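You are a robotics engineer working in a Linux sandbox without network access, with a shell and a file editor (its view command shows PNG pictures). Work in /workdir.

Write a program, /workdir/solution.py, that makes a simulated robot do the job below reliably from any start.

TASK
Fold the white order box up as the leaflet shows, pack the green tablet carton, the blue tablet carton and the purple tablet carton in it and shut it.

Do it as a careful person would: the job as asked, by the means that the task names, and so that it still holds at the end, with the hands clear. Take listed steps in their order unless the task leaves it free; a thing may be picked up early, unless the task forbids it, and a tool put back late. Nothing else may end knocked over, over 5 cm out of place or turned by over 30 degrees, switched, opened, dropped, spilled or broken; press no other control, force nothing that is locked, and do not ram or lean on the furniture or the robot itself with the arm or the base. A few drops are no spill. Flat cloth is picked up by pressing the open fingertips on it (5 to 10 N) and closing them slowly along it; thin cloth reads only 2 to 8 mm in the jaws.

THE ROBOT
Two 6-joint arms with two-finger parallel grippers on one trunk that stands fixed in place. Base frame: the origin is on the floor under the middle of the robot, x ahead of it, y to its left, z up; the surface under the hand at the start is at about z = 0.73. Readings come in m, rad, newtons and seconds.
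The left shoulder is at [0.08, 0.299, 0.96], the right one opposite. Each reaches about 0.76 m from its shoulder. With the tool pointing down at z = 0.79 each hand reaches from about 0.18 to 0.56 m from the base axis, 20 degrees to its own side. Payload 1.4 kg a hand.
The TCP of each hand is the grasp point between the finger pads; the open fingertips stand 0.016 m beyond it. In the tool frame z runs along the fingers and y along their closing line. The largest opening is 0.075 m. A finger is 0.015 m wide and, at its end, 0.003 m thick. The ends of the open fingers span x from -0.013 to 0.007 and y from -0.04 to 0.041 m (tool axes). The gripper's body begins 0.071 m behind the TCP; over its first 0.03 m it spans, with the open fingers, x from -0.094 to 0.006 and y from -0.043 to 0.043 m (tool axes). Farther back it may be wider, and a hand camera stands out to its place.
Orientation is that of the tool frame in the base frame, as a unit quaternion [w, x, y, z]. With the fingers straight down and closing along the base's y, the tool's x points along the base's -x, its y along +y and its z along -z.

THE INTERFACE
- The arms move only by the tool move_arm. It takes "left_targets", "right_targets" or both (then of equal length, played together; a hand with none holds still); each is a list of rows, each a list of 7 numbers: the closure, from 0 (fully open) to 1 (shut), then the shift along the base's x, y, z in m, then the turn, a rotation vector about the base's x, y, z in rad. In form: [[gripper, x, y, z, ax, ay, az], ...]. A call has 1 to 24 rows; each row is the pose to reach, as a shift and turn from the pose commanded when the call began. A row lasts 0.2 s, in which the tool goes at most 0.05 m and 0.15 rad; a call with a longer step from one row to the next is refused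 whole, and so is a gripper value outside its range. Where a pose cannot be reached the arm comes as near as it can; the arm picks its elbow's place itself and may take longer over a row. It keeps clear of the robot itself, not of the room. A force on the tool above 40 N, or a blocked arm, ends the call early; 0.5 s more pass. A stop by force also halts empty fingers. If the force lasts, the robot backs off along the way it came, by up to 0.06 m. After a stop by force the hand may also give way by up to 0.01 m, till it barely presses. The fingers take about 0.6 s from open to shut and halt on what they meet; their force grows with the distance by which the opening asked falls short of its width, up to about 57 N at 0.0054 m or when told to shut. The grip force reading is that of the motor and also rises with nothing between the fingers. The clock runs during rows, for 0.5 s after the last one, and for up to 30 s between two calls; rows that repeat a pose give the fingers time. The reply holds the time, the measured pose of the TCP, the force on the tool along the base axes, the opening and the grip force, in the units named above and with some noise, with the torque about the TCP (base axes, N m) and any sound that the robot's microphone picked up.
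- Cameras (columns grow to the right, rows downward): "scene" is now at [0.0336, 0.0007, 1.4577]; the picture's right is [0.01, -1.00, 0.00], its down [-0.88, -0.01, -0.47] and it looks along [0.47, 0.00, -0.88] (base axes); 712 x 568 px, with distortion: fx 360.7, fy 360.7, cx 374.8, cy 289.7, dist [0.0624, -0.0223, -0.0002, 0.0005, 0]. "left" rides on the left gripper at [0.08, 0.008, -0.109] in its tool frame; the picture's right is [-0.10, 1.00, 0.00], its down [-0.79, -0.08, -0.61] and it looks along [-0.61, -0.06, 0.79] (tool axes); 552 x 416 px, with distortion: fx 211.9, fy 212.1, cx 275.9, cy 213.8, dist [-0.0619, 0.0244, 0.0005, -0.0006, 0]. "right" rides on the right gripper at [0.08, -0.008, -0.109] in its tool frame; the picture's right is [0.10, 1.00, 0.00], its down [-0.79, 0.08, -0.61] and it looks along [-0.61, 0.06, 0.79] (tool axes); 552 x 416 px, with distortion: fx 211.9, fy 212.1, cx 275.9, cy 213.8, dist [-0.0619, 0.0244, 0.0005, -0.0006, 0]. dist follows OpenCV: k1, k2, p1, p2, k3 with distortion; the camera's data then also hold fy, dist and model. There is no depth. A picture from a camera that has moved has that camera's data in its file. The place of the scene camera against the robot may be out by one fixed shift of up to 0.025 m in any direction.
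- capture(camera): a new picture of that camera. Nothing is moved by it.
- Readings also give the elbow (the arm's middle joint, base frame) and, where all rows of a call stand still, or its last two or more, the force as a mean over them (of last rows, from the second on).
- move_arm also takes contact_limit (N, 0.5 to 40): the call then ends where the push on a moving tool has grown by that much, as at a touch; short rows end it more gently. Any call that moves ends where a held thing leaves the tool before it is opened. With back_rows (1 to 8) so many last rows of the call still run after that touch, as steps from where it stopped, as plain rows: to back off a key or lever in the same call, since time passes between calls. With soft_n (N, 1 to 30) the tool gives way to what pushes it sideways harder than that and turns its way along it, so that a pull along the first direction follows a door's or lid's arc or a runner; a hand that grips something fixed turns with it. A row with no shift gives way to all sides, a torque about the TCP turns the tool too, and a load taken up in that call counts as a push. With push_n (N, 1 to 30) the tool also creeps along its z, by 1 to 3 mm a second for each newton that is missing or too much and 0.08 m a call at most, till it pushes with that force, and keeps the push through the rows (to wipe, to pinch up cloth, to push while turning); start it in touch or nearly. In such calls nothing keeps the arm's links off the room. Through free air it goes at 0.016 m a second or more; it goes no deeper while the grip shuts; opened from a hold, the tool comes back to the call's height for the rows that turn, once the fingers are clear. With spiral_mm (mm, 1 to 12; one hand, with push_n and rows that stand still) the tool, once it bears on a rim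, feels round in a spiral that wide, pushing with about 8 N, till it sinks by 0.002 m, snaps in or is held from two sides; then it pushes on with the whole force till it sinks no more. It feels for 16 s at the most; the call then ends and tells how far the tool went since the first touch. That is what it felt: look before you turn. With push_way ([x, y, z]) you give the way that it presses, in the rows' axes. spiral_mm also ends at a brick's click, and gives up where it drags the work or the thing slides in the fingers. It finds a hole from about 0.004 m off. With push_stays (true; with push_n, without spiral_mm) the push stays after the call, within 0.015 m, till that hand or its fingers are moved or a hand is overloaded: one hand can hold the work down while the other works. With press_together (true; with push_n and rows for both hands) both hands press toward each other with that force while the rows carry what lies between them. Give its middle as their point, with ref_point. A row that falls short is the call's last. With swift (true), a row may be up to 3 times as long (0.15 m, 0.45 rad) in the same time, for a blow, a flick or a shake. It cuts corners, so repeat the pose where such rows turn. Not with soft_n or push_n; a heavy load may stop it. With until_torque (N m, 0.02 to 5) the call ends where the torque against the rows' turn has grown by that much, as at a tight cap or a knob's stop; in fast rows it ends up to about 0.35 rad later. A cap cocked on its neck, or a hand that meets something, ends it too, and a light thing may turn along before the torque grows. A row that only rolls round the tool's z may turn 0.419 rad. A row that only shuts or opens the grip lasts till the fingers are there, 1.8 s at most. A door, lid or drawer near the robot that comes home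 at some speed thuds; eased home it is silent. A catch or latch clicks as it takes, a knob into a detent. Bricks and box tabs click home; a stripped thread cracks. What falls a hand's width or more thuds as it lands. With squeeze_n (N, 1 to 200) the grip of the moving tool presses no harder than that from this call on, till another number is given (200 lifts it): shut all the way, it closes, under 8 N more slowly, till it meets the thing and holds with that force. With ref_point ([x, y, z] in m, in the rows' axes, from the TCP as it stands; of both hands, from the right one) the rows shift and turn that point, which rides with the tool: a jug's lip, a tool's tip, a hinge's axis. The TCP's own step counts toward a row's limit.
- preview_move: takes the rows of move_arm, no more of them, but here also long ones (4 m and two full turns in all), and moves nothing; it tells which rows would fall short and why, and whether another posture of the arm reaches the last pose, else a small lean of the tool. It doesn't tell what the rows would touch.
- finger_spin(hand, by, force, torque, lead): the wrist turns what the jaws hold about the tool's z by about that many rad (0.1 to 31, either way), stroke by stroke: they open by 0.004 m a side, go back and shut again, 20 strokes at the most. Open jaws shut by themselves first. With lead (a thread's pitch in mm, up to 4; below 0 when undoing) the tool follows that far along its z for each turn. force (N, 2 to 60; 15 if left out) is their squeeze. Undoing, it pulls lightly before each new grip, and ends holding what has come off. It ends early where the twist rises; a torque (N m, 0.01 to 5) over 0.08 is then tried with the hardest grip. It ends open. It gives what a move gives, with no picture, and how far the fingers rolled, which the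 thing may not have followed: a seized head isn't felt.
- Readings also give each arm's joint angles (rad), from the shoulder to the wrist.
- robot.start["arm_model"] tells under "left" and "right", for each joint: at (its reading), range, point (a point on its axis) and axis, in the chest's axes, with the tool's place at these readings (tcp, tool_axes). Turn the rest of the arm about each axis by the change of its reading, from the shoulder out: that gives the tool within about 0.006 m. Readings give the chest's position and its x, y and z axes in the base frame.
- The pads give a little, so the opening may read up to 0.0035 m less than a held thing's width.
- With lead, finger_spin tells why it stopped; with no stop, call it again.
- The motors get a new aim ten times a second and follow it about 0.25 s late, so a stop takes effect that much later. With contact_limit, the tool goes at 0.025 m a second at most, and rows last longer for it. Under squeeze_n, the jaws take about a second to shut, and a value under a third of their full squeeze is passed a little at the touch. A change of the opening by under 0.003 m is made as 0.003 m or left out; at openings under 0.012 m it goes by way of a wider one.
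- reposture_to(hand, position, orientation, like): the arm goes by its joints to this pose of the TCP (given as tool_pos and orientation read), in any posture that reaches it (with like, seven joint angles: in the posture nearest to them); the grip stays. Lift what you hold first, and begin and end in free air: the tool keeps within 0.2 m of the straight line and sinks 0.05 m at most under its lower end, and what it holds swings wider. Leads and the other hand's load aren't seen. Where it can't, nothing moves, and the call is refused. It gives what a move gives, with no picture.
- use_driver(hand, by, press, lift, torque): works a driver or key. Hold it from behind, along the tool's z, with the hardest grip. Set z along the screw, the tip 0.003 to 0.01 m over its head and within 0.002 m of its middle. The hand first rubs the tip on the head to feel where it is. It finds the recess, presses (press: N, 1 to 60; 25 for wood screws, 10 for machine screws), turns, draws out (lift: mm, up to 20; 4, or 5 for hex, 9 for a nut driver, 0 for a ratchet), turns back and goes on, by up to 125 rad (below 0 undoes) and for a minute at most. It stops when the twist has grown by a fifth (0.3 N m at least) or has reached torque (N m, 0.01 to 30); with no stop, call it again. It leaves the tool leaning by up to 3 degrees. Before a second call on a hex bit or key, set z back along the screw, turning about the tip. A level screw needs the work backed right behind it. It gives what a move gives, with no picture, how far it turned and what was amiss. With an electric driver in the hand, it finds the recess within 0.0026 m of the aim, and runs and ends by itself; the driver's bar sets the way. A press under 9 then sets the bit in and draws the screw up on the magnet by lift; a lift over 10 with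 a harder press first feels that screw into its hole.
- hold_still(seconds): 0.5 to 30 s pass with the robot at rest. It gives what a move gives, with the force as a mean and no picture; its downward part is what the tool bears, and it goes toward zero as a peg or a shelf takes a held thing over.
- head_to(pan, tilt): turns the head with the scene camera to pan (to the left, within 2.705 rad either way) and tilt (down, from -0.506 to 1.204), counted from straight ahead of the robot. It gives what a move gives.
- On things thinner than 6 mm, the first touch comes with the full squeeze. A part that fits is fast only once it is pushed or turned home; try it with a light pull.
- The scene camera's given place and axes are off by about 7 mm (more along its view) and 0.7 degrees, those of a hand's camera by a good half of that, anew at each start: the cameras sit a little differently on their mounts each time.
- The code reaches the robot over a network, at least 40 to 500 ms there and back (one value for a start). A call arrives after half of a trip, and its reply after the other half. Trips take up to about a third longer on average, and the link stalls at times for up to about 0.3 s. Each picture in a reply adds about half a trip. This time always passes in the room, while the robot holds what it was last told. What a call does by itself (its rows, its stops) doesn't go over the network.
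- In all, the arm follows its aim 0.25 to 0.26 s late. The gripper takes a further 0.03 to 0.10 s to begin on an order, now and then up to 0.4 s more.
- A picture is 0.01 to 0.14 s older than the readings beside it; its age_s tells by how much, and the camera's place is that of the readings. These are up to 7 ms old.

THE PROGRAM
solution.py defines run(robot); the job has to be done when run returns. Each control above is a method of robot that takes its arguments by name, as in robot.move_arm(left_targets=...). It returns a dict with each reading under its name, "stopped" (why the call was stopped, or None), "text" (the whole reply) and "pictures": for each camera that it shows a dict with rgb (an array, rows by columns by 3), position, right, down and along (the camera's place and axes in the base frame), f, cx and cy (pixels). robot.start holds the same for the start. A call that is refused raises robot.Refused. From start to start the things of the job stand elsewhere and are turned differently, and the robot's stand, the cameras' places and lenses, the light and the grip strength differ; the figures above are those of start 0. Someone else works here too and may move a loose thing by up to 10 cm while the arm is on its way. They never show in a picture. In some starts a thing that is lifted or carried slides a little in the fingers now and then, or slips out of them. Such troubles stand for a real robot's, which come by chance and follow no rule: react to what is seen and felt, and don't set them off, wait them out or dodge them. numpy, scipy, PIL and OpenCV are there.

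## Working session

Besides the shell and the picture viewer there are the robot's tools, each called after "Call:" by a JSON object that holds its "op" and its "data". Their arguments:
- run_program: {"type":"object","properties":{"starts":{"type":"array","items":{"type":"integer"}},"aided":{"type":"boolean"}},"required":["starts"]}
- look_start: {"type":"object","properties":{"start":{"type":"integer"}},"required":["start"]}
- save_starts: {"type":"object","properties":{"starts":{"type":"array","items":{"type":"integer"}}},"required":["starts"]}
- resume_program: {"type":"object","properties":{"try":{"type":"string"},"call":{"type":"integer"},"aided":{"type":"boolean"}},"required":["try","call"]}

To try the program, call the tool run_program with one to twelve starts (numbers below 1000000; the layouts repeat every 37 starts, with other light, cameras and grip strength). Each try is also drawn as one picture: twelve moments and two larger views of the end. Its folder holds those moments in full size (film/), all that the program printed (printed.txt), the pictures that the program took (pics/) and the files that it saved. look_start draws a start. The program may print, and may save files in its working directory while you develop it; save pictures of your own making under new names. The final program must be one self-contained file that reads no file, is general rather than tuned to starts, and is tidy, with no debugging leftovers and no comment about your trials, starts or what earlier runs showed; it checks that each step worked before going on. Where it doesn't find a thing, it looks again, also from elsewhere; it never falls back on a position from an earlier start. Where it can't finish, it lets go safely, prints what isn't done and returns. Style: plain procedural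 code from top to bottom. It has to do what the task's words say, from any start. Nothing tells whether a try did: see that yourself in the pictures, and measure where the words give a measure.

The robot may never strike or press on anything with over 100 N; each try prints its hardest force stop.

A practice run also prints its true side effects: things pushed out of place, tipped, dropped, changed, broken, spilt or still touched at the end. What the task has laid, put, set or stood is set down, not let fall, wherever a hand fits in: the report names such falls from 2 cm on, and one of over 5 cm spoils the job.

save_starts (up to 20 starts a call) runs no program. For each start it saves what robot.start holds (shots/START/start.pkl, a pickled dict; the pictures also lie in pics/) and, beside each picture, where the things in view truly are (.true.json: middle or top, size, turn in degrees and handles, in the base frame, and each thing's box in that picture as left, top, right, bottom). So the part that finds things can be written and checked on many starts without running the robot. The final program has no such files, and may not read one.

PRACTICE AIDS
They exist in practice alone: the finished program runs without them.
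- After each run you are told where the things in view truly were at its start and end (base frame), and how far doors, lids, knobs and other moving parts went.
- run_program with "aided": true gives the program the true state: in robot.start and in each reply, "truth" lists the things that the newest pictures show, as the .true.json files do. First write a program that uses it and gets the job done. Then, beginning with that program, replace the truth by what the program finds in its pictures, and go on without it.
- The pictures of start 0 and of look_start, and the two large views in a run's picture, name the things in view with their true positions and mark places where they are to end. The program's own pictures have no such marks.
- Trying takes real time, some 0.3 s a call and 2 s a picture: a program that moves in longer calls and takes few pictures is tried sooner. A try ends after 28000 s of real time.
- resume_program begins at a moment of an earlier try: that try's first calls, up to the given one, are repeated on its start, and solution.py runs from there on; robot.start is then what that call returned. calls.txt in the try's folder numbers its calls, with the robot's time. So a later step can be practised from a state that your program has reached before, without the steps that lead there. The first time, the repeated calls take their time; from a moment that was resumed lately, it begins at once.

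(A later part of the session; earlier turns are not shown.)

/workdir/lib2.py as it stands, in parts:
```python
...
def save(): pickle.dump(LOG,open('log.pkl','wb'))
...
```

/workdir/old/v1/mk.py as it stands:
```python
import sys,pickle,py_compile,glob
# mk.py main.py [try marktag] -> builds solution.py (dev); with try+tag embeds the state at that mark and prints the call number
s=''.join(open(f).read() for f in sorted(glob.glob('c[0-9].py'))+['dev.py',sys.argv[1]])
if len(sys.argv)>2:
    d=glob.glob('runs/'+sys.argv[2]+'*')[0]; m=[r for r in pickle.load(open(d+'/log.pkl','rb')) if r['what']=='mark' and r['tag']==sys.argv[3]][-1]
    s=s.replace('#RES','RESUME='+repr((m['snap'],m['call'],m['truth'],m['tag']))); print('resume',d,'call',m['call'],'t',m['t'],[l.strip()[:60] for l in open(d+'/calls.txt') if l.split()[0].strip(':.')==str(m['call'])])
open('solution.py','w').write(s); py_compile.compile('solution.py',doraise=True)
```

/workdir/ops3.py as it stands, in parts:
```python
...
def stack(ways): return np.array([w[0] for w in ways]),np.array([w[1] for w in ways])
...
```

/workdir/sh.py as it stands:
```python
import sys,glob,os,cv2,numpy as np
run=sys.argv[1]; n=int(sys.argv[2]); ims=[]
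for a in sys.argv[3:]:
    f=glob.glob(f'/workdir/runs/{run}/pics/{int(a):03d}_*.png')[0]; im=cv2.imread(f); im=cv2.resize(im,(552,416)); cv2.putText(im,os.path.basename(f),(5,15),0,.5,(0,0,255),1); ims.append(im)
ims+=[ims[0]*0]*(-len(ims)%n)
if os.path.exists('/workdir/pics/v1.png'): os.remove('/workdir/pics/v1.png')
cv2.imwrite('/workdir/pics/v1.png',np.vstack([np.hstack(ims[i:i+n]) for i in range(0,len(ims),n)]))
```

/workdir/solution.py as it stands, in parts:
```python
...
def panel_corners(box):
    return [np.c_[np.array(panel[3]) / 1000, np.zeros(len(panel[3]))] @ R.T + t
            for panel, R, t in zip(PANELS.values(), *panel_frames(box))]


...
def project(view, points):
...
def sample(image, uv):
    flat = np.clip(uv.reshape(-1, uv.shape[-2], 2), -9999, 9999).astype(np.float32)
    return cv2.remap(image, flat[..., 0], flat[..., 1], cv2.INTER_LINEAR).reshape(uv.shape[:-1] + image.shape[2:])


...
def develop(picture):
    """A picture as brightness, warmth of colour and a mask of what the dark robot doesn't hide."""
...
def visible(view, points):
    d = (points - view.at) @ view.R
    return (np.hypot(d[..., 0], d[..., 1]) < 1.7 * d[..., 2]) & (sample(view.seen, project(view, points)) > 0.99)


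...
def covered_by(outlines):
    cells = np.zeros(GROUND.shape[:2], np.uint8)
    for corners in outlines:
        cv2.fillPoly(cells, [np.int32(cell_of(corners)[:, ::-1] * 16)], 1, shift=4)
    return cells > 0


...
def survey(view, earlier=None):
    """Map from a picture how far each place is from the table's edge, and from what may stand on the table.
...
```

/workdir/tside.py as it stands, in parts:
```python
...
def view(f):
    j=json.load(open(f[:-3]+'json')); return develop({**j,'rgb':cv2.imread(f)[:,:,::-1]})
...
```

View /workdir/pics/ends.png

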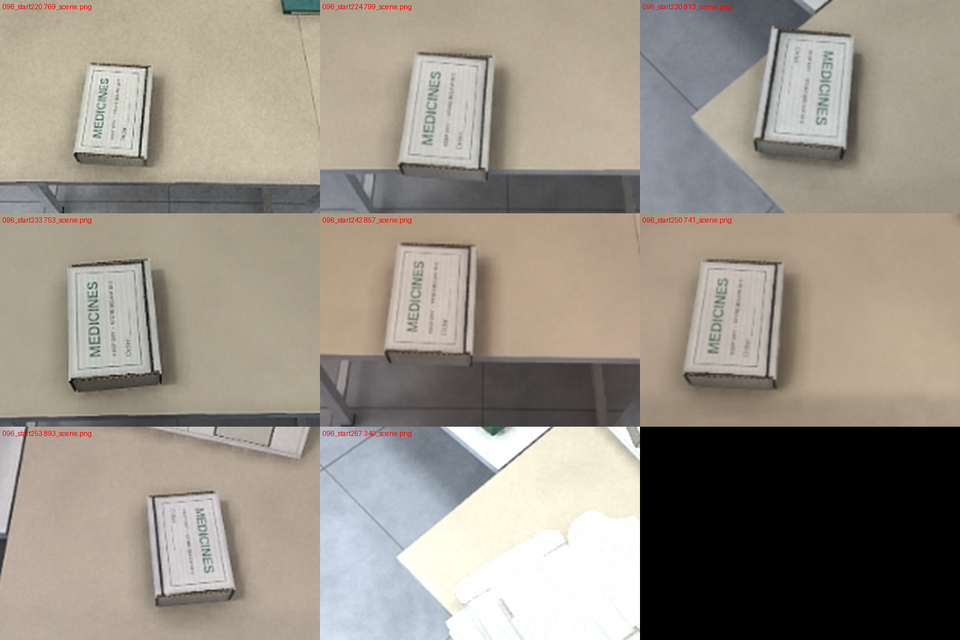

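View /workdir/runs/096_start267/film.png

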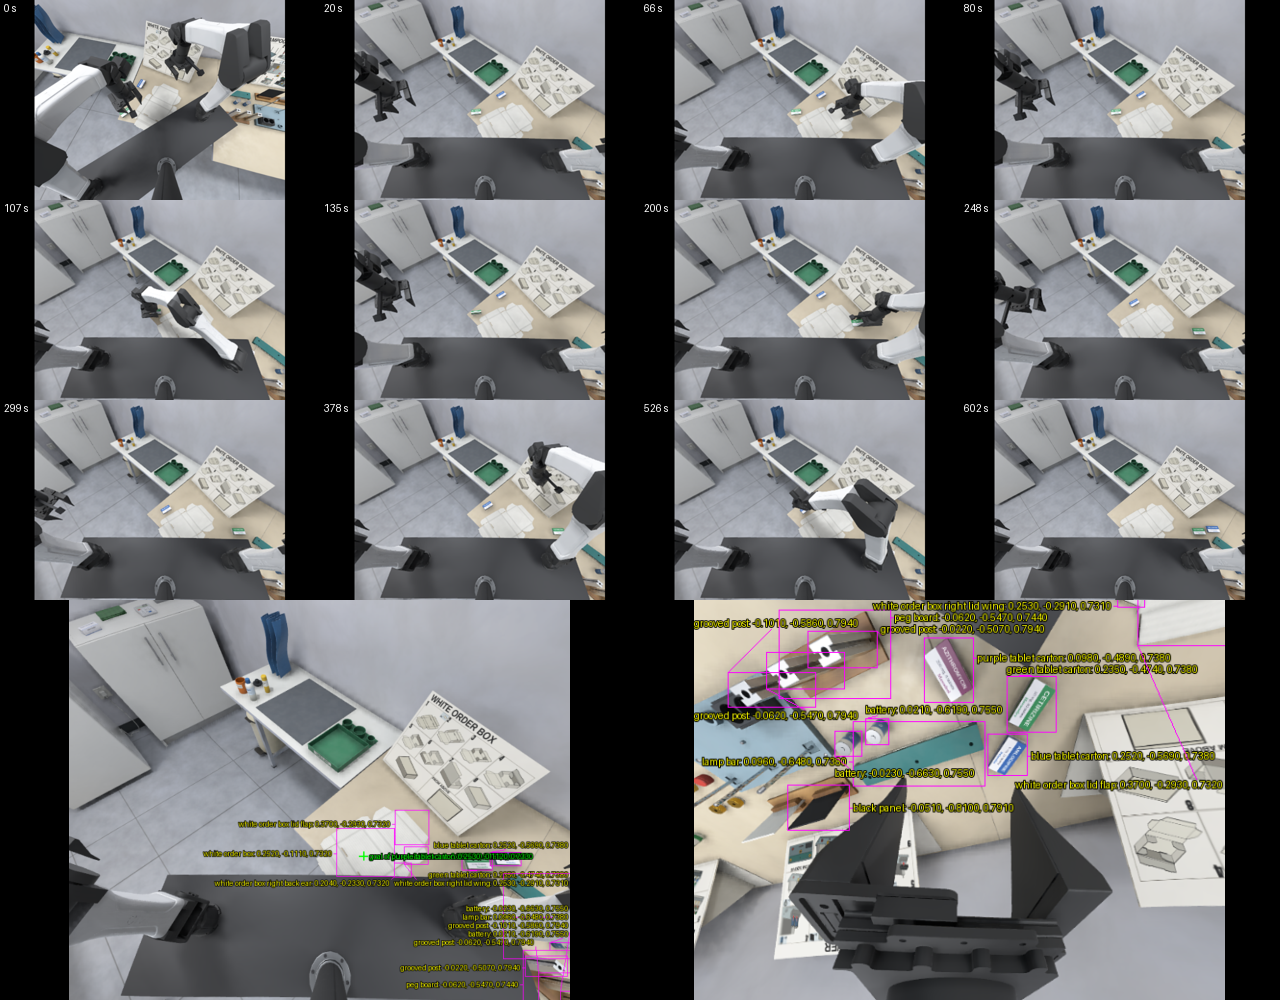

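```bash
cd /workdir && sed -n '828,863p;1073,1292p' solution.py
```

```text
def survey(view, earlier=None):
    """Map from a picture how far each place is from the table's edge, and from what may stand on the table.

    With an earlier map, that one is added to: wherever either picture shows the table behind a place, nothing stands there.
    """
    known = grown(covered_by(panel_corners(S.mean[BOX])), 0.015)
    for place in S.cartons.values():
        known |= grown(covered_by([carton_corners(place)]), 0.02)
    uv = project(view, GROUND)
    colour = sample(np.log(cv2.blur(view.rgb, (3, 3))), uv)
    warm = colour[..., 0] - colour[..., 2]
    near = grown(known, 0.05) & ~known & visible(view, GROUND)
    off = colour - np.median(colour[near & (warm > np.percentile(warm[near], 85) - 0.06)], 0)
    lighter, tinted = off.mean(-1), np.linalg.norm(off - off.mean(-1, keepdims=True), axis=-1)
    seamless = cv2.morphologyEx(view.light, cv2.MORPH_CLOSE, np.ones((5, 5)))
    rough = sample(cv2.morphologyEx(seamless, cv2.MORPH_GRADIENT, np.ones((5, 5))), uv)
    beige = visible(view, GROUND) & (tinted < 0.055) & (abs(lighter + 0.15) < 0.6)
    parts = ndimage.label(ndimage.binary_opening(beige & (rough < 0.15) | known, np.ones((3, 3))))[0]
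    table = np.isin(parts, parts[known & (parts > 0)]) & ~known
    table = ndimage.binary_closing(table | known & hull(table & near), np.ones((2, 2)))
    foot = view.at * [1, 1, 0]
    along_rays = np.array([look_up(np.float32(table), foot + (GROUND - foot) * share) > 0.5 for share in np.arange(0.5, 1, 0.02)])
    things = ndimage.binary_opening(~table & ~known & hull(table) & along_rays.any(0), np.ones((2, 2)))
    hidden = np.stack([look_up(np.float32(table | known), foot + (GROUND - foot) / (1 - z / (view.at[2] - TABLE))) < 0.5
                       for z in HEIGHTS], -1)
    solid = things[..., None] & np.logical_and.accumulate(hidden, -1) & (HEIGHTS < TALLEST)
    gaudy = ~table & ~known & ((lighter > 0.03) | (tinted > 0.3)) & (GROUND[..., 0] > 0.25)
    solid[..., :4] |= ndimage.binary_opening(gaudy, np.ones((3, 3)))[..., None]
    if earlier:
        table = table | earlier.table
        solid = solid & np.logical_and.accumulate(earlier.hidden, -1) | earlier.solid & np.logical_and.accumulate(hidden, -1)
        hidden &= earlier.hidden
    S.map = SimpleNamespace(table=table, solid=solid, hidden=hidden)
    S.room = np.float32(ndimage.distance_transform_edt(~solid) - 0.5) * CELL
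    S.footing = np.float32(ndimage.distance_transform_edt(table) - ndimage.distance_transform_edt(~table)) * CELL - CELL / 2

# ---------------------------------------------------------------- dragging a thing with a fingertip

def leaning_axes(hand, points):
    """The hand's axes for pressing on the points; it leans the more the farther they are."""
    back = (SHOULDER[hand] - points) * [1, 1, 0]
    far = np.linalg.norm(back, axis=-1, keepdims=True)
    lean = np.interp(far, (0.38, 0.53, 0.66), (0, 30, 50))
    return tool_axes(-sind(lean) * back / far - cosd(lean) * UP, np.cross(UP, back) * np.sign(SHOULDER[hand][1]))


def drag_ease(hand, points, R=None):
    """How well the hand presses on each of the points, or on one point with each of the axes R."""
    R = (leaning_axes(hand, points) if R is None else R)[:, None].repeat(2, 1)
    return comfort(hand, points[..., None, :] + [[0, 0, 0], [0, 0, 0.06]] - R @ TIP, R, np.array([0, 0, -6.0, 0, 0, 0]))


def over_point(hand, point):
    return waypoint(point + 0.07 * UP, leaning_axes(hand, point), OPEN)


def drag(hand, points, axes):
    """Press the shut fingers on the first point and draw what lies under them through the others."""
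    first, last = waypoint(points[0], axes[0], 0), waypoint(points[-1], axes[-1], 0)
    come_down(hand, *[raised(first, 0.07)] * 2, raised(first, 0.008))
    settle(hand, 0.004)
    # Where the arm is stiff it has to press harder, or the pull would swing the fingertips up.
    yields = pose_for(hand, joints_for(hand, points - axes @ TIP, axes))[2][:, 2] ** 2 @ (1 / JOINT_STIFFNESS[:, None])
    presses = -np.clip(0.011 / yields, 6, 13) * UP
    ahead = np.gradient(points, axis=0)
    pulls = 3.5 * ahead / (np.linalg.norm(ahead, axis=1, keepdims=True) + 1e-9)
    go(hand, first, waypoint(points[0], first.R, 0, presses[0]),
       *[waypoint(point, R, 0, force) for point, R, force in zip(points, axes, presses + pulls)],
       *[waypoint(points[-1], last.R, 0, share * (presses[-1] + pulls[-1])) for share in (0.8, 0.6, 0.45, 0.3, 0.15)], step=0.01)
    go(hand, last, raised(last, 0.07))


# ---------------------------------------------------------------- bringing the box to where a job can be done

WALLS = {'right side': ((86.5, 0), (1, 0)), 'left side': ((-86.5, 0), (-1, 0)), 'front wall': ((0, -53), (0, -1))}
BALANCE = (0, 44, 3)       # the point by which the flat blank is dragged


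def wall_grip(box, name, facing, z, jaws, r=0):
    return straddle(crease_frame(box, *WALLS[name], facing), r, z, 0, jaws)


def grip_outline(hand, name, facing):
    return {hand: [wall_grip(ORIGIN, name, facing, z, 45) for z in (17, 60)]}


def from_here(places):
    """A planned row of places, made to begin where the box truly is."""
    return places + np.linspace(1, 0, len(places))[:, None] * (S.mean[:3] - places[0])


def slide_box(hand, name, facing, places=None):
    """Take the box by a standing wall, which sets that wall upright, and slide it through the places."""
    lean, z = 20 * cosd(angle(name)), 29 if S.packed else 17
    approach(hand, wall_grip(S.mean[BOX], name, facing, 60, OPEN, lean))
    box = S.mean[:3].copy()
    places = [box] if places is None else from_here(places)
    come_down(hand, wall_grip(box, name, facing, 60, 45, lean), wall_grip(box, name, facing, z, 45, lean))
    held = 1 < grip(hand, wall_grip(box, name, facing, z, 0), 40) < 14
    if held:
        box = places[-1]
        go(hand, *[wall_grip(place, name, facing, z + 1, 0) for place in places], wall_grip(box, name, facing, z, 0), step=0.015)
    go(hand, *[wall_grip(box, name, facing, z, 45, lean)] * 3, wall_grip(box, name, facing, 60, 45, lean),
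       wall_grip(box, name, facing, 60, OPEN, lean), squeeze_n=200)
    expect(slice(0, 3), box, [0.006, 0.006, 3])
    if held and 'front' not in S.done:
        expect(FOLD[name], 82, 2)
        S.done.add('upright ' + name)
    see_box(hand)


def drag_box(hand, places):
    approach(hand, over_point(hand, on_box(places[0], *BALANCE)))
    points = np.array([on_box(place, *BALANCE) for place in from_here(places)])
    drag(hand, points, leaning_axes(hand, points))
    go(hand, changed(S.aim[hand], jaws=OPEN))
    expect(slice(0, 3), places[-1], [0.015, 0.015, 8])
    see_box(hand)


def spread_out(points, places):
    """Points given for the box at the origin, with the box at each of the places."""
    return points @ about(UP, -places[:, 2]) + places[:, None] * [1, 1, 0]


def from_edge(places):
    """How much farther from the table's edge the box would lie at each place than it has to."""
    spine = spread_out(np.array([on_box(ORIGIN, 0, y, 0) for y in (0, 70, 150)]), places)
    return (look_up(S.footing, spine) - [0.035, 0.035, -0.035]).min(1)


def lying_ease(places):
    """How well the box would lie at each place: on the table and clear of other things."""
    points = box_points(np.r_[ORIGIN, S.mean[3:17]])
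    points = spread_out(points[np.unique((points[:, :2] / 0.02).round(), axis=0, return_index=True)[1]], places)
    room = np.minimum(np.minimum(look_up(S.room, points), carton_distance(points)) - 0.01, points[..., 0] - 0.12).min(1)
    return ENOUGH + 5 * np.minimum(room, from_edge(places))


def way(job, action, arguments, paths, turn=None):
    """One way of doing a job: what to call, the hands' paths round the box, and about how the box has to be turned."""
    return SimpleNamespace(job=job, action=action, arguments=arguments, paths=paths, turn=turn, tries=0)


def way_ease(way, places):
    value = np.zeros(len(places))
    rows = abs(wrap(places[:, 2] - way.turn)) < 35 if way.turn is not None else value == 0
    value[rows] = ease(way.paths, places[rows])
    return value


def lack(value):
    return np.where(value > ENOUGH, np.maximum(AMPLE - value, 0) / (AMPLE - ENOUGH), np.inf)


def first_leg(ways):
    """The first leg of the cheapest trip to a place where one of the ways is open.

    Gives how to hold the box and the places to lead it through, or None if it had best stay.
    """
    axes = [at + 0.02 * np.arange(min(int((low - at) / 0.02), 0) - 1, max(int((high - at) / 0.02), 0) + 2)
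            for at, low, high in zip(S.mean, (0.24, -0.3), (0.6, 0.3))]
    grid = np.stack(np.meshgrid(*axes, S.mean[2] + np.arange(0, 360, 15), indexing='ij'), -1)
    places, number = grid.reshape(-1, 3), np.arange(grid.size // 3).reshape(grid.shape[:3])
    start = abs(places - S.mean[:3]).sum(1).argmin()
    lying = lying_ease(places)
    lying += np.maximum(ENOUGH + 0.05 - lying[start], 0) * (np.linalg.norm((places - S.mean[:3])[:, :2], axis=1) < 0.09)
    allowed = np.intersect1d(np.flatnonzero(lying > ENOUGH), number[1:-1, 1:-1])

    holds = [(hand, name, facing) for hand in HANDS for name in WALLS
             if angle(name) > 50 and (name in S.done or 'front' in S.done)
             for facing in (1, -1) if name == 'front wall' or angle('back wall') < 40]
    holds += [(hand, None, None) for hand in HANDS if not S.packed]
    edges = []
    for layer, (hand, name, facing) in enumerate(holds, 1):
        cost = np.full(len(places), np.inf)
        value = (ease(grip_outline(hand, name, facing), places[allowed]) if name else
                 drag_ease(hand, spread_out(on_box(ORIGIN, *BALANCE)[None], places[allowed])[:, 0]))
        cost[allowed] = (0.4 if name else 1) * (1 + 2 * lack(value + 0.02) + 2 * lack(lying[allowed]))
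        held, offset = np.flatnonzero(cost < np.inf), layer * len(places)
        edges += [(held, held + offset, cost[held] + (14 if name else 30)), (held + offset, held, cost[held])]
        for step in np.argwhere(np.ones((3, 3, 3))) - 1:
            if step.any() and (name or not step[2]):
                beside = np.roll(number, step, (0, 1, 2)).ravel()[held]
                edges.append((held + offset, beside + offset, cost[beside] * np.linalg.norm(step)))
    source, target, cost = map(np.concatenate, zip(*edges))
    size = (len(holds) + 1) * len(places)
    graph = sparse.csr_matrix((cost[cost < np.inf], (source[cost < np.inf], target[cost < np.inf])), (size, size))
    cost, previous = dijkstra(graph, indices=start, return_predecessors=True)

    ends = np.flatnonzero(cost[:len(places)] < np.inf)
    lacks = {}
    for way in ways:
        lacks[way.job] = np.minimum(lacks.get(way.job, np.inf), lack(way_ease(way, places[ends])) + 0.3 * way.tries)
    lacks = np.array(list(lacks.values()))
    total = cost[ends] + 40 * lacks.min(0) + 8 * lack(lying[ends])
    total += np.minimum(40 * lacks, 22).sum(0) - np.minimum(40 * lacks.min(0), 22)
    total += 3000 * np.maximum(-from_edge(places[ends]), 0)
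    if total.min() == np.inf:
        raise Stuck('there is no room for the ' + ways[0].job)
    route = [ends[total.argmin()]]
    while route[0] != start:
        route.insert(0, previous[route[0]])
    if len(route) > 1:
        leg = places[np.array(route[1:[node < len(places) for node in route].index(True, 1)]) % len(places)]
        leg[:, 2] = np.unwrap(leg[:, 2], period=360)
        for _ in range(2):
            leg[1:-1] = (leg[:-2] + 2 * leg[1:-1] + leg[2:]) / 4
        return holds[route[1] // len(places) - 1], leg


def bring(ways):
    """Give the best of the ways if the box lies well for it; else move the box one leg on and raise Moved."""
    place = S.mean[None, :3]
    values = np.array([way_ease(way, place)[0] for way in ways])
    lacks = lack(values) + [0.3 * way.tries for way in ways]
    leg = first_leg(ways) if lacks.min() > 0.35 or from_edge(place) < 0 else None
    if not leg:
        best = ways[np.argmin(lacks - 0.1 * values)]
        return best
    (hand, name, facing), places = leg
    rest(other(hand))
    if name:
        slide_box(hand, name, facing, places)
    else:
        drag_box(hand, places)
    raise Moved


def keep_trying(step, tries, complaint):
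    """Repeat a step until it tells that its job is done."""
    for _ in range(tries):
        try:
            if step():
                return
        except Moved:
            pass
        except Halted:
            let_go_of_all()
    raise Stuck(complaint)


def work_through(ways, what):
    """Do each of the jobs that the ways stand for, until it is seen to be done."""
    def step():
        if not jobs <= S.done:
            way = bring([way for way in ways if way.job not in S.done])
            way.tries += 1
            rest(*[hand for hand in HANDS if hand not in way.paths])
            if way.action(*way.arguments):
                S.done.add(way.job)
        return jobs <= S.done

    jobs = {way.job for way in ways}
    keep_trying(step, 10 + 6 * len(jobs), f"the {what} didn't stay folded")
```

```bash
cd /workdir && sed -n '471,481p;529,552p;791,827p;1000,1029p;1845,1859p' solution.py; grep -n "survey(" solution.py; ls *.py | tr '\n' ' '
```

```text
def develop(picture):
    """A picture as brightness, warmth of colour and a mask of what the dark robot doesn't hide."""
    u, _, v = np.linalg.svd(np.array([picture['right'], picture['down'], picture['along']], float).T)
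    rgb = cv2.GaussianBlur(picture['rgb'].astype(np.float32), (0, 0), 0.7) + 6
    light = np.log(rgb.mean(2))
    dark = cv2.morphologyEx(np.uint8(light < np.percentile(light, 90) - 0.95), cv2.MORPH_OPEN, np.ones((5, 5)))
    at = np.array(picture['position'], float)
    return SimpleNamespace(at=at, pivot=at, R=u @ v, dist=picture['dist'], focal=np.array([picture['f'], picture['fy']]),
                           middle=np.array([picture['cx'], picture['cy']]), rgb=rgb, light=light,
                           warm=np.log(rgb[..., 0] / rgb[..., 2]), seen=1 - np.float32(cv2.dilate(dark, np.ones((7, 7)))))

def ground_grid(centre, reach, step):
    x, y = np.meshgrid(*[c + np.arange(-round(reach / step), round(reach / step) + 1) * step for c in centre[:2]], indexing='ij')
    return np.stack([x, y, np.full_like(x, TABLE)], -1)


def add_whiteness(view, box):
    """Rate each pixel from 0 (as warm as the table, or dark) to 1 (as neutral as the card)."""
    ground = ground_grid(box, 0.26, 0.008).reshape(-1, 3)
    ground = ground[visible(view, ground) & (np.hypot(*(ground[:, :2] - box[:2]).T) < 0.26)]
    if len(ground) < 50:
        view.white = 0 * view.light
        return
    warm, light = (sample(image, project(view, ground)) for image in (view.warm, view.light))
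    bright = light > np.percentile(light, 90) - 0.5
    table = np.percentile(warm[bright], 93)
    for _ in range(3):
        table = np.median(warm[bright & (warm > table - 0.09)])
    card = bright & (warm < table - 0.13) & (warm > table - 0.42)
    card = np.median(warm[card]) if card.sum() > 20 else table - 0.25
    lit = np.clip((view.light - np.percentile(light, 80) + 1.1) / 0.5, 0, 1)
    view.white = np.float32(np.clip((table - view.warm) / (table - card), 0, 1) * lit)
    view.levels = table, card


# ---------------------------------------------------------------- the table and what stands on it

CELL = 0.01
GROUND = ground_grid((0.35, 0), 0.75, CELL)
HEIGHTS = np.arange(30) * CELL
TALLEST = 0.145                   # how tall a thing is taken to be if no table shows behind it


def cell_of(points):
    return (points[..., :2] - GROUND[0, 0, :2]) / CELL


def look_up(field, points):
    """The value of a map of the table (or of the room over it) at the points."""
    cells = np.concatenate([cell_of(points), (points[..., 2:3] - TABLE) / CELL][:field.ndim - 1], -1)
    return ndimage.map_coordinates(field, np.moveaxis(cells, -1, 0), order=1, mode='nearest')


def hull(cells):
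    return cv2.fillConvexPoly(np.zeros(cells.shape, np.uint8), cv2.convexHull(np.argwhere(cells.T)), 1) > 0


def grown(cells, by):
    return ndimage.distance_transform_edt(~cells) <= by / CELL


def covered_by(outlines):
    cells = np.zeros(GROUND.shape[:2], np.uint8)
    for corners in outlines:
        cv2.fillPoly(cells, [np.int32(cell_of(corners)[:, ::-1] * 16)], 1, shift=4)
    return cells > 0


def carton_corners(place):
    return np.array([on_box(place, x, y, 0) for x, y in ((36, 20), (-36, 20), (-36, -20), (36, -20))])


def side_views():
    """Pictures of the table from the scene camera and then from the hands, one after the other."""
    rest(*HANDS)
    yield picture('scene')
    for hand in HANDS:
        for share in (1, 0.3, -0.4):
            travel(hand, waypoint(*pose_for(hand, REST[hand] * [share, 1, 1, 1, 1, 1])[:2], OPEN, at=ORIGIN))
            yield picture(hand)
        rest(hand)


def find_box():
    """Look for the box all over the table."""
    for view in side_views():
        expect(slice(0, 3), S.mean[:3], [0.3, 0.3, 180])
        view = look(view, reach=0.32, turns=range(-180, 180, 4))
        if view:
            return view
    raise Stuck("the box can't be seen")


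def see_box(hand, unsure=None):
    """Look at the box with a hand's camera; a poor view will do once the box has been found in place from elsewhere."""
    before = S.mean[:3].copy()
    if not look(picture(hand), unsure, least=0.33 if S.confirmed else 0.5):
        find_box()
        S.confirmed = apart(before, S.mean) < 0.015
        raise Moved
    S.confirmed = False

def take_from_memory(name):
    """Where a carton lies; it is looked for if that isn't known. From here on it no longer counts as being in the way."""
    if name in S.cartons:
        return S.cartons.pop(name)
    for view in side_views():
        inside_box = [(place_inside(S.mean[BOX], x, 1), 0.03) for x in PLACES_INSIDE if 'front' in S.done]
        for centre, reach in [(np.array([0.4, 0, 0]), 0.6), (view.at * [1, 1, 0], 0.25)] + inside_box:
            place = find_carton(view, name, centre, reach)
            if place is not None:
                if look_up(S.footing, place[None]) < 0:
                    S.cartons[name] = place
                    survey(view, S.map)
                return S.cartons.pop(name, place)
    raise Stuck(f"the {name} carton can't be seen")

828:def survey(view, earlier=None):
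1856:                    survey(view, S.map)
2122:        survey(view)
an.py an1.py an2.py c1.py c2.py c3.py c4.py c5.py c6.py dev.py e.py e1.py ed.py ends.py fe.py fin.py geo.py lib2.py lint.py m1.py m2.py m3.py m4.py m5.py m_x.py mk.py mock.py mp.py ops3.py p1.py p2.py p3.py p4.py p5.py rg.py sh.py solution.py t1.py t10.py t11.py t12.py t13.py t14.py t15.py t2.py t3.py t4.py t5.py t6.py t7.py t8.py t9.py tb.py tc.py tcam.py tcam2.py tcam3.py tcam4.py tcar.py tdrag.py tdraw.py te.py tg.py th.py tk.py tl.py tl2.py tl3.py tl4.py tl5.py tl6.py tl7.py tl8.py tlag.py tlid.py to.py top.py tq.py ts.py ts2.py ts3.py ts4.py ts5.py ts6.py tside.py tside2.py tv1.py tw.py tz.py vis.py vt.py x1.py x2.py xa.py xb.py xc.py xd.py xe.py xf.py 
```

```bash
cd /workdir && python3 sh.py 096_start267 2 156 340 2>&1 | tail -2; python3 -c "
from PIL import Image
print(Image.open('pics/v1.png').size)"
```

```text
(1104, 416)
```

```bash
cd /workdir && cat > tmap.py <<'EOF'
import sys,json,importlib.util,numpy as np,cv2
from PIL import Image
src=sys.argv[1]
spec=importlib.util.spec_from_file_location('sol',src); M=importlib.util.module_from_spec(spec); spec.loader.exec_module(M)
S=M.S
def load(run,n):
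    j=json.load(open(f'runs/{run}/pics/{n}.json')); j['rgb']=np.array(Image.open(f'runs/{run}/pics/{n}.png').convert('RGB')); return M.develop(j)
def show(view):
    m=S.map; im=np.zeros(m.table.shape+(3,),np.uint8); im[m.table]=(200,180,120)
    h=m.solid.sum(-1); im[h>0]=np.stack([np.full_like(h,255),np.clip(200-14*h,0,255),np.clip(200-14*h,0,255)],-1)[h>0]
    k=M.covered_by(M.panel_corners(S.mean[M.BOX])); im[k]=im[k]//2+(0,0,120)
    uv=M.project(view,M.GROUND); g=np.uint8(np.clip(M.sample(view.rgb,uv),0,255))*M.visible(view,M.GROUND)[...,None]
    f=lambda a: cv2.resize(np.ascontiguousarray(a[45:125,10:110][::-1,::-1]),None,fx=4,fy=4,interpolation=cv2.INTER_NEAREST)
    return np.hstack([f(np.uint8(g)),f(im)])
if __name__=='__main__':
    rows=[]
    for run,n in [a.split(':') for a in sys.argv[2:]]:
        S.mean=np.zeros(47); S.mean[:3]=0.263,-0.102,-150; S.cartons={'green':np.array([.366,.074,-82]),'blue':np.array([.518,-.12,-55])}
        v=load(run,n); M.survey(v); rows.append(show(v))
    Image.fromarray(np.vstack(rows)).save('pics/v1.png')
EOF
ls runs/096_start230/pics runs/093_start193/pics | grep scene.png | head -20 | tr '\n' ' '; sed -n '385,389p' solution.py
```

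```text
000_scene.png 008_scene.png 025_scene.png 044_scene.png 109_scene.png 416_scene.png 775_scene.png 000_scene.png 008_scene.png 024_scene.png 048_scene.png 079_scene.png 813_scene.png def on_box(box, x, y, z):
    """The point that lies x, y mm from the middle of the box's floor and z mm over the table."""
    return np.array([box[0], box[1], TABLE]) + about(UP, box[2]) @ np.array([x, y, z]) / 1000
```

```bash
cd /workdir && python3 tmap.py solution.py 096_start267:044_scene 096_start230:024_scene
```

```text
(no output)
```

View /workdir/pics/v1.png

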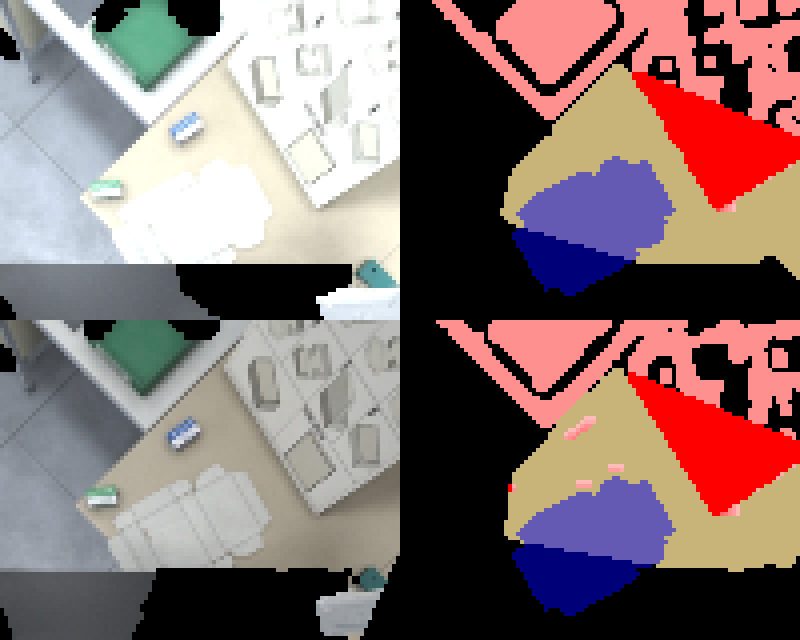

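```bash
cd /workdir && cat mk.py | head -20; sed -n '/^def run/,$p' dev.py | head -50; cat lg.sh sm.sh
```

```text
import os,sys,pickle,py_compile,glob
# mk.py UNTIL SIMT [try stage]... -> builds solution.py (dev); embeds the states at those marks (picked by robot time) and prints the call numbers
s=''.join(open(f).read() for f in sorted(glob.glob('c[0-9].py'))+['dev.py']+os.environ.get('X','').split()).replace('UNTIL=99; SIMT=2400',f'UNTIL={sys.argv[1]}; SIMT={sys.argv[2]}')
R={}
for t,st in zip(sys.argv[3::2],sys.argv[4::2]):
    d=glob.glob('runs/'+t)[0]; m=[r for r in pickle.load(open(d+'/log.pkl','rb')) if r['what']=='mark' and str(r['tag'])==st][-1]
    R[m['t']]=(m['snap'],m['call'],m['truth'],m['tag']); print('resume',d,'call',m['call'],'t',m['t'])
if R: s=s.replace('#RES','RESUME='+repr(R))
open('solution.py','w').write(s); py_compile.compile('solution.py',doraise=True)
def run(robot):
    wake(Spy(robot)); first=0
    global RESUME,SIMT
    if RESUME:
        RESUME=RESUME[min(RESUME,key=lambda t:abs(t-robot.start['t']))]; SIMT+=robot.start['t']
        d=pickle.loads(zlib.decompress(RESUME[0])); d['mount_score']={h:np.float64(x) for h,x in d['mount_score'].items()}; d['room']=np.float32(d['room']); d={k:v for k,v in d.items() if k not in('lag','lag_cov') or d['lag']['left'].ndim==1}; vars(S).update(d); S.robot.n=RESUME[1]; TRUTH.update({**RESUME[2],**TRUTH}); first=RESUME[3]+1
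    try:
        for i,f in enumerate(stages()):
            if first<=i<=UNTIL: f(); mark(i)
    except BaseException: log('Error '+' < '.join(f'{f.name}:{f.lineno}' for f in traceback.extract_tb(sys.exc_info()[2])[::-1][:6])+' '+repr(sys.exc_info()[1])[:200])
    finally: log('END',S.reply['t'],tangles()); pickle.dump(LOG,open('log.pkl','wb'))
#!/bin/bash
# lg.sh run from_mark to_mark [exclude regex] [maxchars]
for d in $(ls -d runs/$1 2>/dev/null || ls -d runs/$1*); do echo "## $d"; awk -v a="$2" -v b="$3" 'BEGIN{on=(a<0)} {if(on)print} /^== MARK/{if($3==a)on=1; if($3==b)on=0}' $d/log.txt | grep -Ev "${4:-zzzz}" | cut -c1-130 | sed 's/ side//; s/^ *//; s/stopped in row//; s/the force on the tool passed its limit.*/FORCE/; s/the held thing left the tool/LEFT/; s/; the comman.*//; s/  */ /g; s/\. / /g; s/\.\]/]/g; s/\[ /[/g; s/-0 /0 /g; s/^look/L/; s/q0\./q/; s/tight travel/TT/; s/'"'"'//g; s/ $//' | tr '\n' '|' | head -c ${5:-4000}; echo; done
#!/bin/bash
# sm.sh RUN : one line per start + lid notes
for d in runs/$1_start*; do echo "## ${d#runs/} $(grep MARK $d/log.txt | awk '{printf "%s ",$7}') $(grep -E '^END' $d/log.txt | sed -E 's/Rs[0-9]+ Ls.*fw/fw/') $(grep -E '^Error' $d/log.txt | sed -E 's/.*(Stuck|Keyb)/\1/' | cut -c1-70)"; [ -n "$2" ] && { grep 'MARK 7' $d/log.txt | grep -oE 'Rw.*' | tr '\n' '|'; awk '/MARK 7/{on=1} on' $d/log.txt | grep -E "^ +(over|hinge|ready|bent|steered|stop|down|pressed|bands|!!)" | head -$2 | sed -E 's/^ *//; s/  */ /g; s/\. / /g; s/\.\]/]/; s/\[ /[/; s/ lid/\//; s/ fl/\//; s/bw//' | cut -c1-60 | tr '\n' '|'; echo; }; done
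```

```bash
cd /workdir && python3 mk.py 2 1000
```

```text
(no output)
```

Call:
{"op": "run_program", "data": {"starts": [267,304,341,378], "aided": true}}

```text
start 267: the program ran to its end; ended at 291 s after 139 calls; force stops 0; side effects: none; picture: runs/097_start267/film.png
truly, at the start (base frame, m): white order box middle [0.263, -0.102, 0.731], turned -150.0 degrees; green tablet carton middle [0.366, 0.074, 0.738], turned -82.0 degrees; white order box inside top [0.263, -0.103, 0.733], turned -150.0 degrees; blue tablet carton middle [0.518, -0.12, 0.738], turned -55.0 degrees; white order box left front ear middle [0.316, 0.02, 0.731], turned to -0.0 degrees (shut 90.0, open 0.0); white order box front wall middle [0.224, -0.034, 0.731], turned to -0.0 degrees (shut 90.0, open 0.0); white order box right lid wing middle [0.254, -0.281, 0.731], turned to 0.0 degrees (shut 90.0, open 0.0); white order box wall top middle [0.213, -0.014, 0.731], turned to -0.0 degrees (shut 90.0, open 0.0); white order box lid flap middle [0.37, -0.29, 0.731], turned to 0.0 degrees (shut 90.0, open 0.0); white order box inner wall middle [0.201, 0.007, 0.731], turned to -0.0 degrees (shut 90.0, open 0.0); white order box lid middle [0.336, -0.231, 0.731], turned to -0.0 degrees (shut 90.0, open 0.0); white order box left side middle [0.356, -0.049, 0.731], turned to 0.0 degrees (shut 90.0, open 0.0); white order box right back ear middle [0.208, -0.221, 0.731], turned to 0.0 degrees (shut 90.0, open 0.0); white order box back wall middle [0.301, -0.169, 0.731], turned to -0.0 degrees (shut 90.0, open 0.0); white order box left back ear middle [0.393, -0.115, 0.731], turned to 0.0 degrees (shut 90.0, open 0.0); white order box left lid wing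 middle [0.422, -0.185, 0.731], turned to 0.0 degrees (shut 90.0, open 0.0)
truly, at the end (base frame, m): white order box middle [0.263, -0.102, 0.732], turned -150.0 degrees; green tablet carton middle [0.236, -0.471, 0.738], turned 92.0 degrees; white order box inside top [0.263, -0.103, 0.733], turned -150.0 degrees; blue tablet carton middle [0.477, -0.075, 0.766], turned 115.0 degrees; purple tablet carton middle [0.098, -0.489, 0.738], turned -33.0 degrees; grooved post middle [-0.022, -0.507, 0.794], turned -135.0 degrees; grooved post middle [-0.062, -0.547, 0.794], turned -135.0 degrees; battery middle [0.021, -0.619, 0.755], turned -135.0 degrees; lamp bar middle [0.096, -0.648, 0.738], turned -135.0 degrees; grooved post middle [-0.101, -0.586, 0.794], turned -135.0 degrees; battery middle [-0.023, -0.663, 0.755], turned -135.0 degrees; peg board middle [-0.062, -0.547, 0.744], turned -135.0 degrees; white order box right lid wing middle [0.254, -0.281, 0.731], turned to -0.0 degrees (shut 90.0, open 0.0); white order box right back ear middle [0.208, -0.221, 0.732], turned to -0.0 degrees (shut 90.0, open 0.0); black panel middle [-0.051, -0.81, 0.791], turned -135.0 degrees; white order box lid flap middle [0.37, -0.29, 0.732], turned to -0.0 degrees (shut 90.0, open 0.0)
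truly, parts that move: white order box left front ear turns from 90 (shut) to 0 (open) degrees: -0 at the start, -0 to -0 on the way, -0 at the end; white order box front wall turns from 90 (shut) to 0 (open) degrees: -0 at the start, -0 to -0 on the way, 0 at the end; white order box right lid wing turns from 90 (shut) to 0 (open) degrees: 0 at the start, 0 to 0 on the way, -0 at the end; white order box wall top turns from 90 (shut) to 0 (open) degrees: -0 at the start, -0 to -0 on the way, 0 at the end; white order box lid flap turns from 90 (shut) to 0 (open) degrees: 0 at the start, 0 to 0 on the way, -0 at the end; white order box inner wall turns from 90 (shut) to 0 (open) degrees: -0 at the start, -0 to -0 on the way, 0 at the end; white order box lid turns from 90 (shut) to 0 (open) degrees: -0 at the start, -0 to -0 on the way, -0 at the end; white order box left side turns from 90 (shut) to 0 (open) degrees: 0 at the start, 0 to 0 on the way, -0 at the end

start 304: the program ran to its end; ended at 483 s after 229 calls; force stops 0; side effects: none; picture: runs/097_start304/film.png
truly, at the start (base frame, m): white order box middle [0.263, -0.102, 0.731], turned -150.0 degrees; green tablet carton middle [0.366, 0.074, 0.738], turned -82.0 degrees; white order box inside top [0.263, -0.103, 0.733], turned -150.0 degrees; blue tablet carton middle [0.518, -0.12, 0.738], turned -55.0 degrees; white order box left front ear middle [0.316, 0.02, 0.731], turned to -0.0 degrees (shut 90.0, open 0.0); white order box wall top middle [0.213, -0.014, 0.731], turned to -0.0 degrees (shut 90.0, open 0.0); white order box front wall middle [0.224, -0.034, 0.731], turned to -0.0 degrees (shut 90.0, open 0.0); white order box inner wall middle [0.201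, 0.007, 0.731], turned to -0.0 degrees (shut 90.0, open 0.0); white order box left side middle [0.356, -0.049, 0.731], turned to 0.0 degrees (shut 90.0, open 0.0); white order box left back ear middle [0.393, -0.115, 0.731], turned to 0.0 degrees (shut 90.0, open 0.0); white order box back wall middle [0.301, -0.169, 0.731], turned to -0.0 degrees (shut 90.0, open 0.0); white order box right side middle [0.169, -0.155, 0.731], turned to 0.0 degrees (shut 90.0, open 0.0); white order box right lid wing middle [0.254, -0.281, 0.731], turned to 0.0 degrees (shut 90.0, open 0.0); white order box right back ear middle [0.208, -0.221, 0.731], turned to 0.0 degrees (shut 90.0, open 0.0); white order box lid middle [0.336, -0.231, 0.731], turned to -0.0 degrees (shut 90.0, open 0.0); white order box lid flap middle [0.37, -0.29, 0.731], turned to 0.0 degrees (shut 90.0, open 0.0)
truly, at the end (base frame, m): white order box middle [0.384, -0.135, 0.731], turned 135.0 degrees; green tablet carton middle [0.254, -0.524, 0.738], turned 90.0 degrees; white order box inside top [0.383, -0.137, 0.733], turned 135.0 degrees; blue tablet carton middle [0.314, -0.597, 0.738], turned 120.0 degrees; purple tablet carton middle [0.098, -0.489, 0.738], turned -33.0 degrees; white order box right side middle [0.321, -0.072, 0.752], turned to 82.9 degrees (shut 90.0, open 0.0); white order box right back ear middle [0.265, -0.124, 0.751], turned to -6.1 degrees (shut 90.0, open 0.0); white order box right front ear middle [0.375, -0.015, 0.751], turned to -6.1 degrees (shut 90.0, open 0.0); white order box back wall middle [0.329, -0.19, 0.732], turned to 0.1 degrees (shut 90.0, open 0.0); white order box front wall middle [0.439, -0.081, 0.732], turned to 0.1 degrees (shut 90.0, open 0.0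); white order box wall top middle [0.456, -0.064, 0.732], turned to -0.0 degrees (shut 90.0, open 0.0); white order box right lid wing middle [0.208, -0.173, 0.732], turned to 0.1 degrees (shut 90.0, open 0.0); white order box inner wall middle [0.472, -0.048, 0.732], turned to -0.0 degrees (shut 90.0, open 0.0); white order box lid middle [0.278, -0.24, 0.732], turned to -0.1 degrees (shut 90.0, open 0.0); white order box left side middle [0.446, -0.198, 0.752], turned to 86.0 degrees (shut 90.0, open 0.0); white order box left back ear middle [0.395, -0.255, 0.751], turned to -11.1 degrees (shut 90.0, open 0.0)
truly, parts that move: white order box left front ear turns from 90 (shut) to 0 (open) degrees: -0 at the start, -27.9 to 0.2 on the way, -11.1 at the end; white order box wall top turns from 90 (shut) to 0 (open) degrees: -0 at the start, -0 to -0 on the way, -0 at the end; white order box front wall turns from 90 (shut) to 0 (open) degrees: -0 at the start, -0 to 0.4 on the way, 0.1 at the end; white order box inner wall turns from 90 (shut) to 0 (open) degrees: -0 at the start, -0 to -0 on the way, -0 at the end; white order box left side turns from 90 (shut) to 0 (open) degrees: 0 at the start, -0.1 to 145.9 on the way, 86 at the end; white order box left back ear turns from 90 (shut) to 0 (open) degrees: 0 at the start, -27.9 to 0.3 on the way, -11.1 at the end; white order box back wall turns from 90 (shut) to 0 (open) degrees: -0 at the start, -0 to 0.2 on the way, 0.1 at the end; white order box right side turns from 90 (shut) to 0 (open) degrees: 0 at the start, 0 to 144 on the way, 82.9 at the end

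start 341: the program ran to its end; ended at 528 s after 229 calls; force stops 1, the hardest at 40 N; side effects: none; picture: runs/097_start341/film.png
truly, at the start (base frame, m): white order box middle [0.263, -0.102, 0.731], turned -150.0 degrees; green tablet carton middle [0.366, 0.074, 0.738], turned -82.0 degrees; white order box inside top [0.263, -0.103, 0.733], turned -150.0 degrees; blue tablet carton middle [0.518, -0.12, 0.738], turned -55.0 degrees; white order box front wall middle [0.224, -0.034, 0.731], turned to -0.0 degrees (shut 90.0, open 0.0); white order box wall top middle [0.213, -0.014, 0.731], turned to -0.0 degrees (shut 90.0, open 0.0); white order box left front ear middle [0.316, 0.02, 0.731], turned to -0.0 degrees (shut 90.0, open 0.0); white order box inner wall middle [0.201, 0.007, 0.731], turned to -0.0 degrees (shut 90.0, open 0.0); white order box left side middle [0.356, -0.049, 0.731], turned to 0.0 degrees (shut 90.0, open 0.0); white order box back wall middle [0.301, -0.169, 0.731], turned to -0.0 degrees (shut 90.0, open 0.0); white order box left back ear middle [0.393, -0.115, 0.731], turned to 0.0 degrees (shut 90.0, open 0.0); white order box right side middle [0.169, -0.155, 0.731], turned to 0.0 degrees (shut 90.0, open 0.0); white order box right lid wing middle [0.254, -0.281, 0.731], turned to 0.0 degrees (shut 90.0, open 0.0); white order box right back ear middle [0.208, -0.221, 0.731], turned to 0.0 degrees (shut 90.0, open 0.0); white order box lid middle [0.336, -0.231, 0.731], turned to -0.0 degrees (shut 90.0, open 0.0); white order box lid flap middle [0.37, -0.29, 0.731], turned to 0.0 degrees (shut 90.0, open 0.0)
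truly, at the end (base frame, m): white order box middle [0.383, -0.149, 0.731], turned 137.0 degrees; green tablet carton middle [0.251, -0.519, 0.738], turned 89.0 degrees; white order box inside top [0.382, -0.15, 0.733], turned 137.0 degrees; blue tablet carton middle [0.299, -0.6, 0.738], turned 121.0 degrees; purple tablet carton middle [0.098, -0.489, 0.738], turned -33.0 degrees; white order box right side middle [0.319, -0.089, 0.752], turned to 86.7 degrees (shut 90.0, open 0.0); white order box right back ear middle [0.264, -0.142, 0.752], turned to -11.2 degrees (shut 90.0, open 0.0); white order box right front ear middle [0.368, -0.028, 0.752], turned to -11.2 degrees (shut 90.0, open 0.0); white order box back wall middle [0.331, -0.206, 0.732], turned to 0.1 degrees (shut 90.0, open 0.0); white order box front wall middle [0.435, -0.092, 0.732], turned to 0.0 degrees (shut 90.0, open 0.0); white order box right lid wing middle [0.209, -0.194, 0.732], turned to 0.0 degrees (shut 90.0, open 0.0); white order box wall top middle [0.452, -0.075, 0.732], turned to -0.0 degrees (shut 90.0, open 0.0); white order box inner wall middle [0.468, -0.057, 0.732], turned to -0.0 degrees (shut 90.0, open 0.0); white order box lid middle [0.282, -0.258, 0.732], turned to -0.1 degrees (shut 90.0, open 0.0); white order box left side middle [0.448, -0.209, 0.752], turned to 84.5 degrees (shut 90.0, open 0.0); white order box left back ear middle [0.398, -0.267, 0.752], turned to -5.6 degrees (shut 90.0, open 0.0)
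truly, parts that move: white order box front wall turns from 90 (shut) to 0 (open) degrees: -0 at the start, -0 to 0.7 on the way, 0 at the end; white order box wall top turns from 90 (shut) to 0 (open) degrees: -0 at the start, -0 to -0 on the way, -0 at the end; white order box left front ear turns from 90 (shut) to 0 (open) degrees: -0 at the start, -18.9 to 0.3 on the way, -5.6 at the end; white order box inner wall turns from 90 (shut) to 0 (open) degrees: -0 at the start, -0 to -0 on the way, -0 at the end; white order box left side turns from 90 (shut) to 0 (open) degrees: 0 at the start, 0 to 142.6 on the way, 84.5 at the end; white order box back wall turns from 90 (shut) to 0 (open) degrees: -0 at the start, -0.3 to 0.2 on the way, 0.1 at the end; white order box left back ear turns from 90 (shut) to 0 (open) degrees: 0 at the start, -18.8 to 0.4 on the way, -5.6 at the end; white order box right side turns from 90 (shut) to 0 (open) degrees: 0 at the start, 0 to 146.2 on the way, 86.7 at the end

start 378: the program ran to its end; ended at 461 s after 231 calls; force stops 0; side effects: none; picture: runs/097_start378/film.png
truly, at the start (base frame, m): white order box middle [0.263, -0.102, 0.731], turned -150.0 degrees; green tablet carton middle [0.366, 0.074, 0.738], turned -82.0 degrees; white order box inside top [0.263, -0.103, 0.733], turned -150.0 degrees; blue tablet carton middle [0.518, -0.12, 0.738], turned -55.0 degrees; white order box left front ear middle [0.316, 0.02, 0.731], turned to -0.0 degrees (shut 90.0, open 0.0); white order box wall top middle [0.213, -0.014, 0.731], turned to -0.0 degrees (shut 90.0, open 0.0); white order box front wall middle [0.224, -0.034, 0.731], turned to -0.0 degrees (shut 90.0, open 0.0);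 white order box inner wall middle [0.201, 0.007, 0.731], turned to -0.0 degrees (shut 90.0, open 0.0); white order box left side middle [0.356, -0.049, 0.731], turned to 0.0 degrees (shut 90.0, open 0.0); white order box left back ear middle [0.393, -0.115, 0.731], turned to 0.0 degrees (shut 90.0, open 0.0); white order box back wall middle [0.301, -0.169, 0.731], turned to -0.0 degrees (shut 90.0, open 0.0); white order box right side middle [0.169, -0.155, 0.731], turned to 0.0 degrees (shut 90.0, open 0.0); white order box right lid wing middle [0.253, -0.281, 0.731], turned to 0.0 degrees (shut 90.0, open 0.0); white order box lid flap middle [0.37, -0.29, 0.731], turned to 0.0 degrees (shut 90.0, open 0.0); white order box lid middle [0.336, -0.231, 0.731], turned to -0.0 degrees (shut 90.0, open 0.0); white order box right back ear middle [0.208, -0.221, 0.731], turned to 0.0 degrees (shut 90.0, open 0.0)
truly, at the end (base frame, m): white order box middle [0.392, -0.15, 0.731], turned 135.0 degrees; green tablet carton middle [0.251, -0.517, 0.738], turned -88.0 degrees; white order box inside top [0.391, -0.151, 0.733], turned 135.0 degrees; blue tablet carton middle [0.314, -0.599, 0.738], turned 122.0 degrees; purple tablet carton middle [0.098, -0.489, 0.738], turned -33.0 degrees; white order box right side middle [0.33, -0.087, 0.752], turned to 85.8 degrees (shut 90.0, open 0.0); white order box right back ear middle [0.273, -0.139, 0.752], turned to -8.7 degrees (shut 90.0, open 0.0); white order box right front ear middle [0.383, -0.029, 0.752], turned to -8.8 degrees (shut 90.0, open 0.0); white order box back wall middle [0.337, -0.204, 0.732], turned to 0.1 degrees (shut 90.0, open 0.0); white order box front wall middle [0.447, -0.095, 0.732],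 turned to 0.2 degrees (shut 90.0, open 0.0); white order box wall top middle [0.464, -0.078, 0.732], turned to 0.0 degrees (shut 90.0, open 0.0); white order box right lid wing middle [0.216, -0.188, 0.732], turned to 0.1 degrees (shut 90.0, open 0.0); white order box inner wall middle [0.48, -0.062, 0.732], turned to -0.0 degrees (shut 90.0, open 0.0); white order box lid middle [0.286, -0.255, 0.732], turned to -0.1 degrees (shut 90.0, open 0.0); white order box left side middle [0.454, -0.212, 0.752], turned to 85.5 degrees (shut 90.0, open 0.0); white order box left back ear middle [0.403, -0.269, 0.752], turned to -9.4 degrees (shut 90.0, open 0.0)
truly, parts that move: white order box left front ear turns from 90 (shut) to 0 (open) degrees: -0 at the start, -25.2 to -0 on the way, -9.4 at the end; white order box wall top turns from 90 (shut) to 0 (open) degrees: -0 at the start, -0 to -0 on the way, 0 at the end; white order box front wall turns from 90 (shut) to 0 (open) degrees: -0 at the start, -0 to 0.5 on the way, 0.2 at the end; white order box inner wall turns from 90 (shut) to 0 (open) degrees: -0 at the start, -0 to -0 on the way, -0 at the end; white order box left side turns from 90 (shut) to 0 (open) degrees: 0 at the start, 0 to 144.9 on the way, 85.5 at the end; white order box left back ear turns from 90 (shut) to 0 (open) degrees: 0 at the start, -25.1 to 0.3 on the way, -9.4 at the end; white order box back wall turns from 90 (shut) to 0 (open) degrees: -0 at the start, -0.2 to 0.2 on the way, 0.1 at the end; white order box right side turns from 90 (shut) to 0 (open) degrees: 0 at the start, 0 to 144.7 on the way, 85.8 at the end
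```

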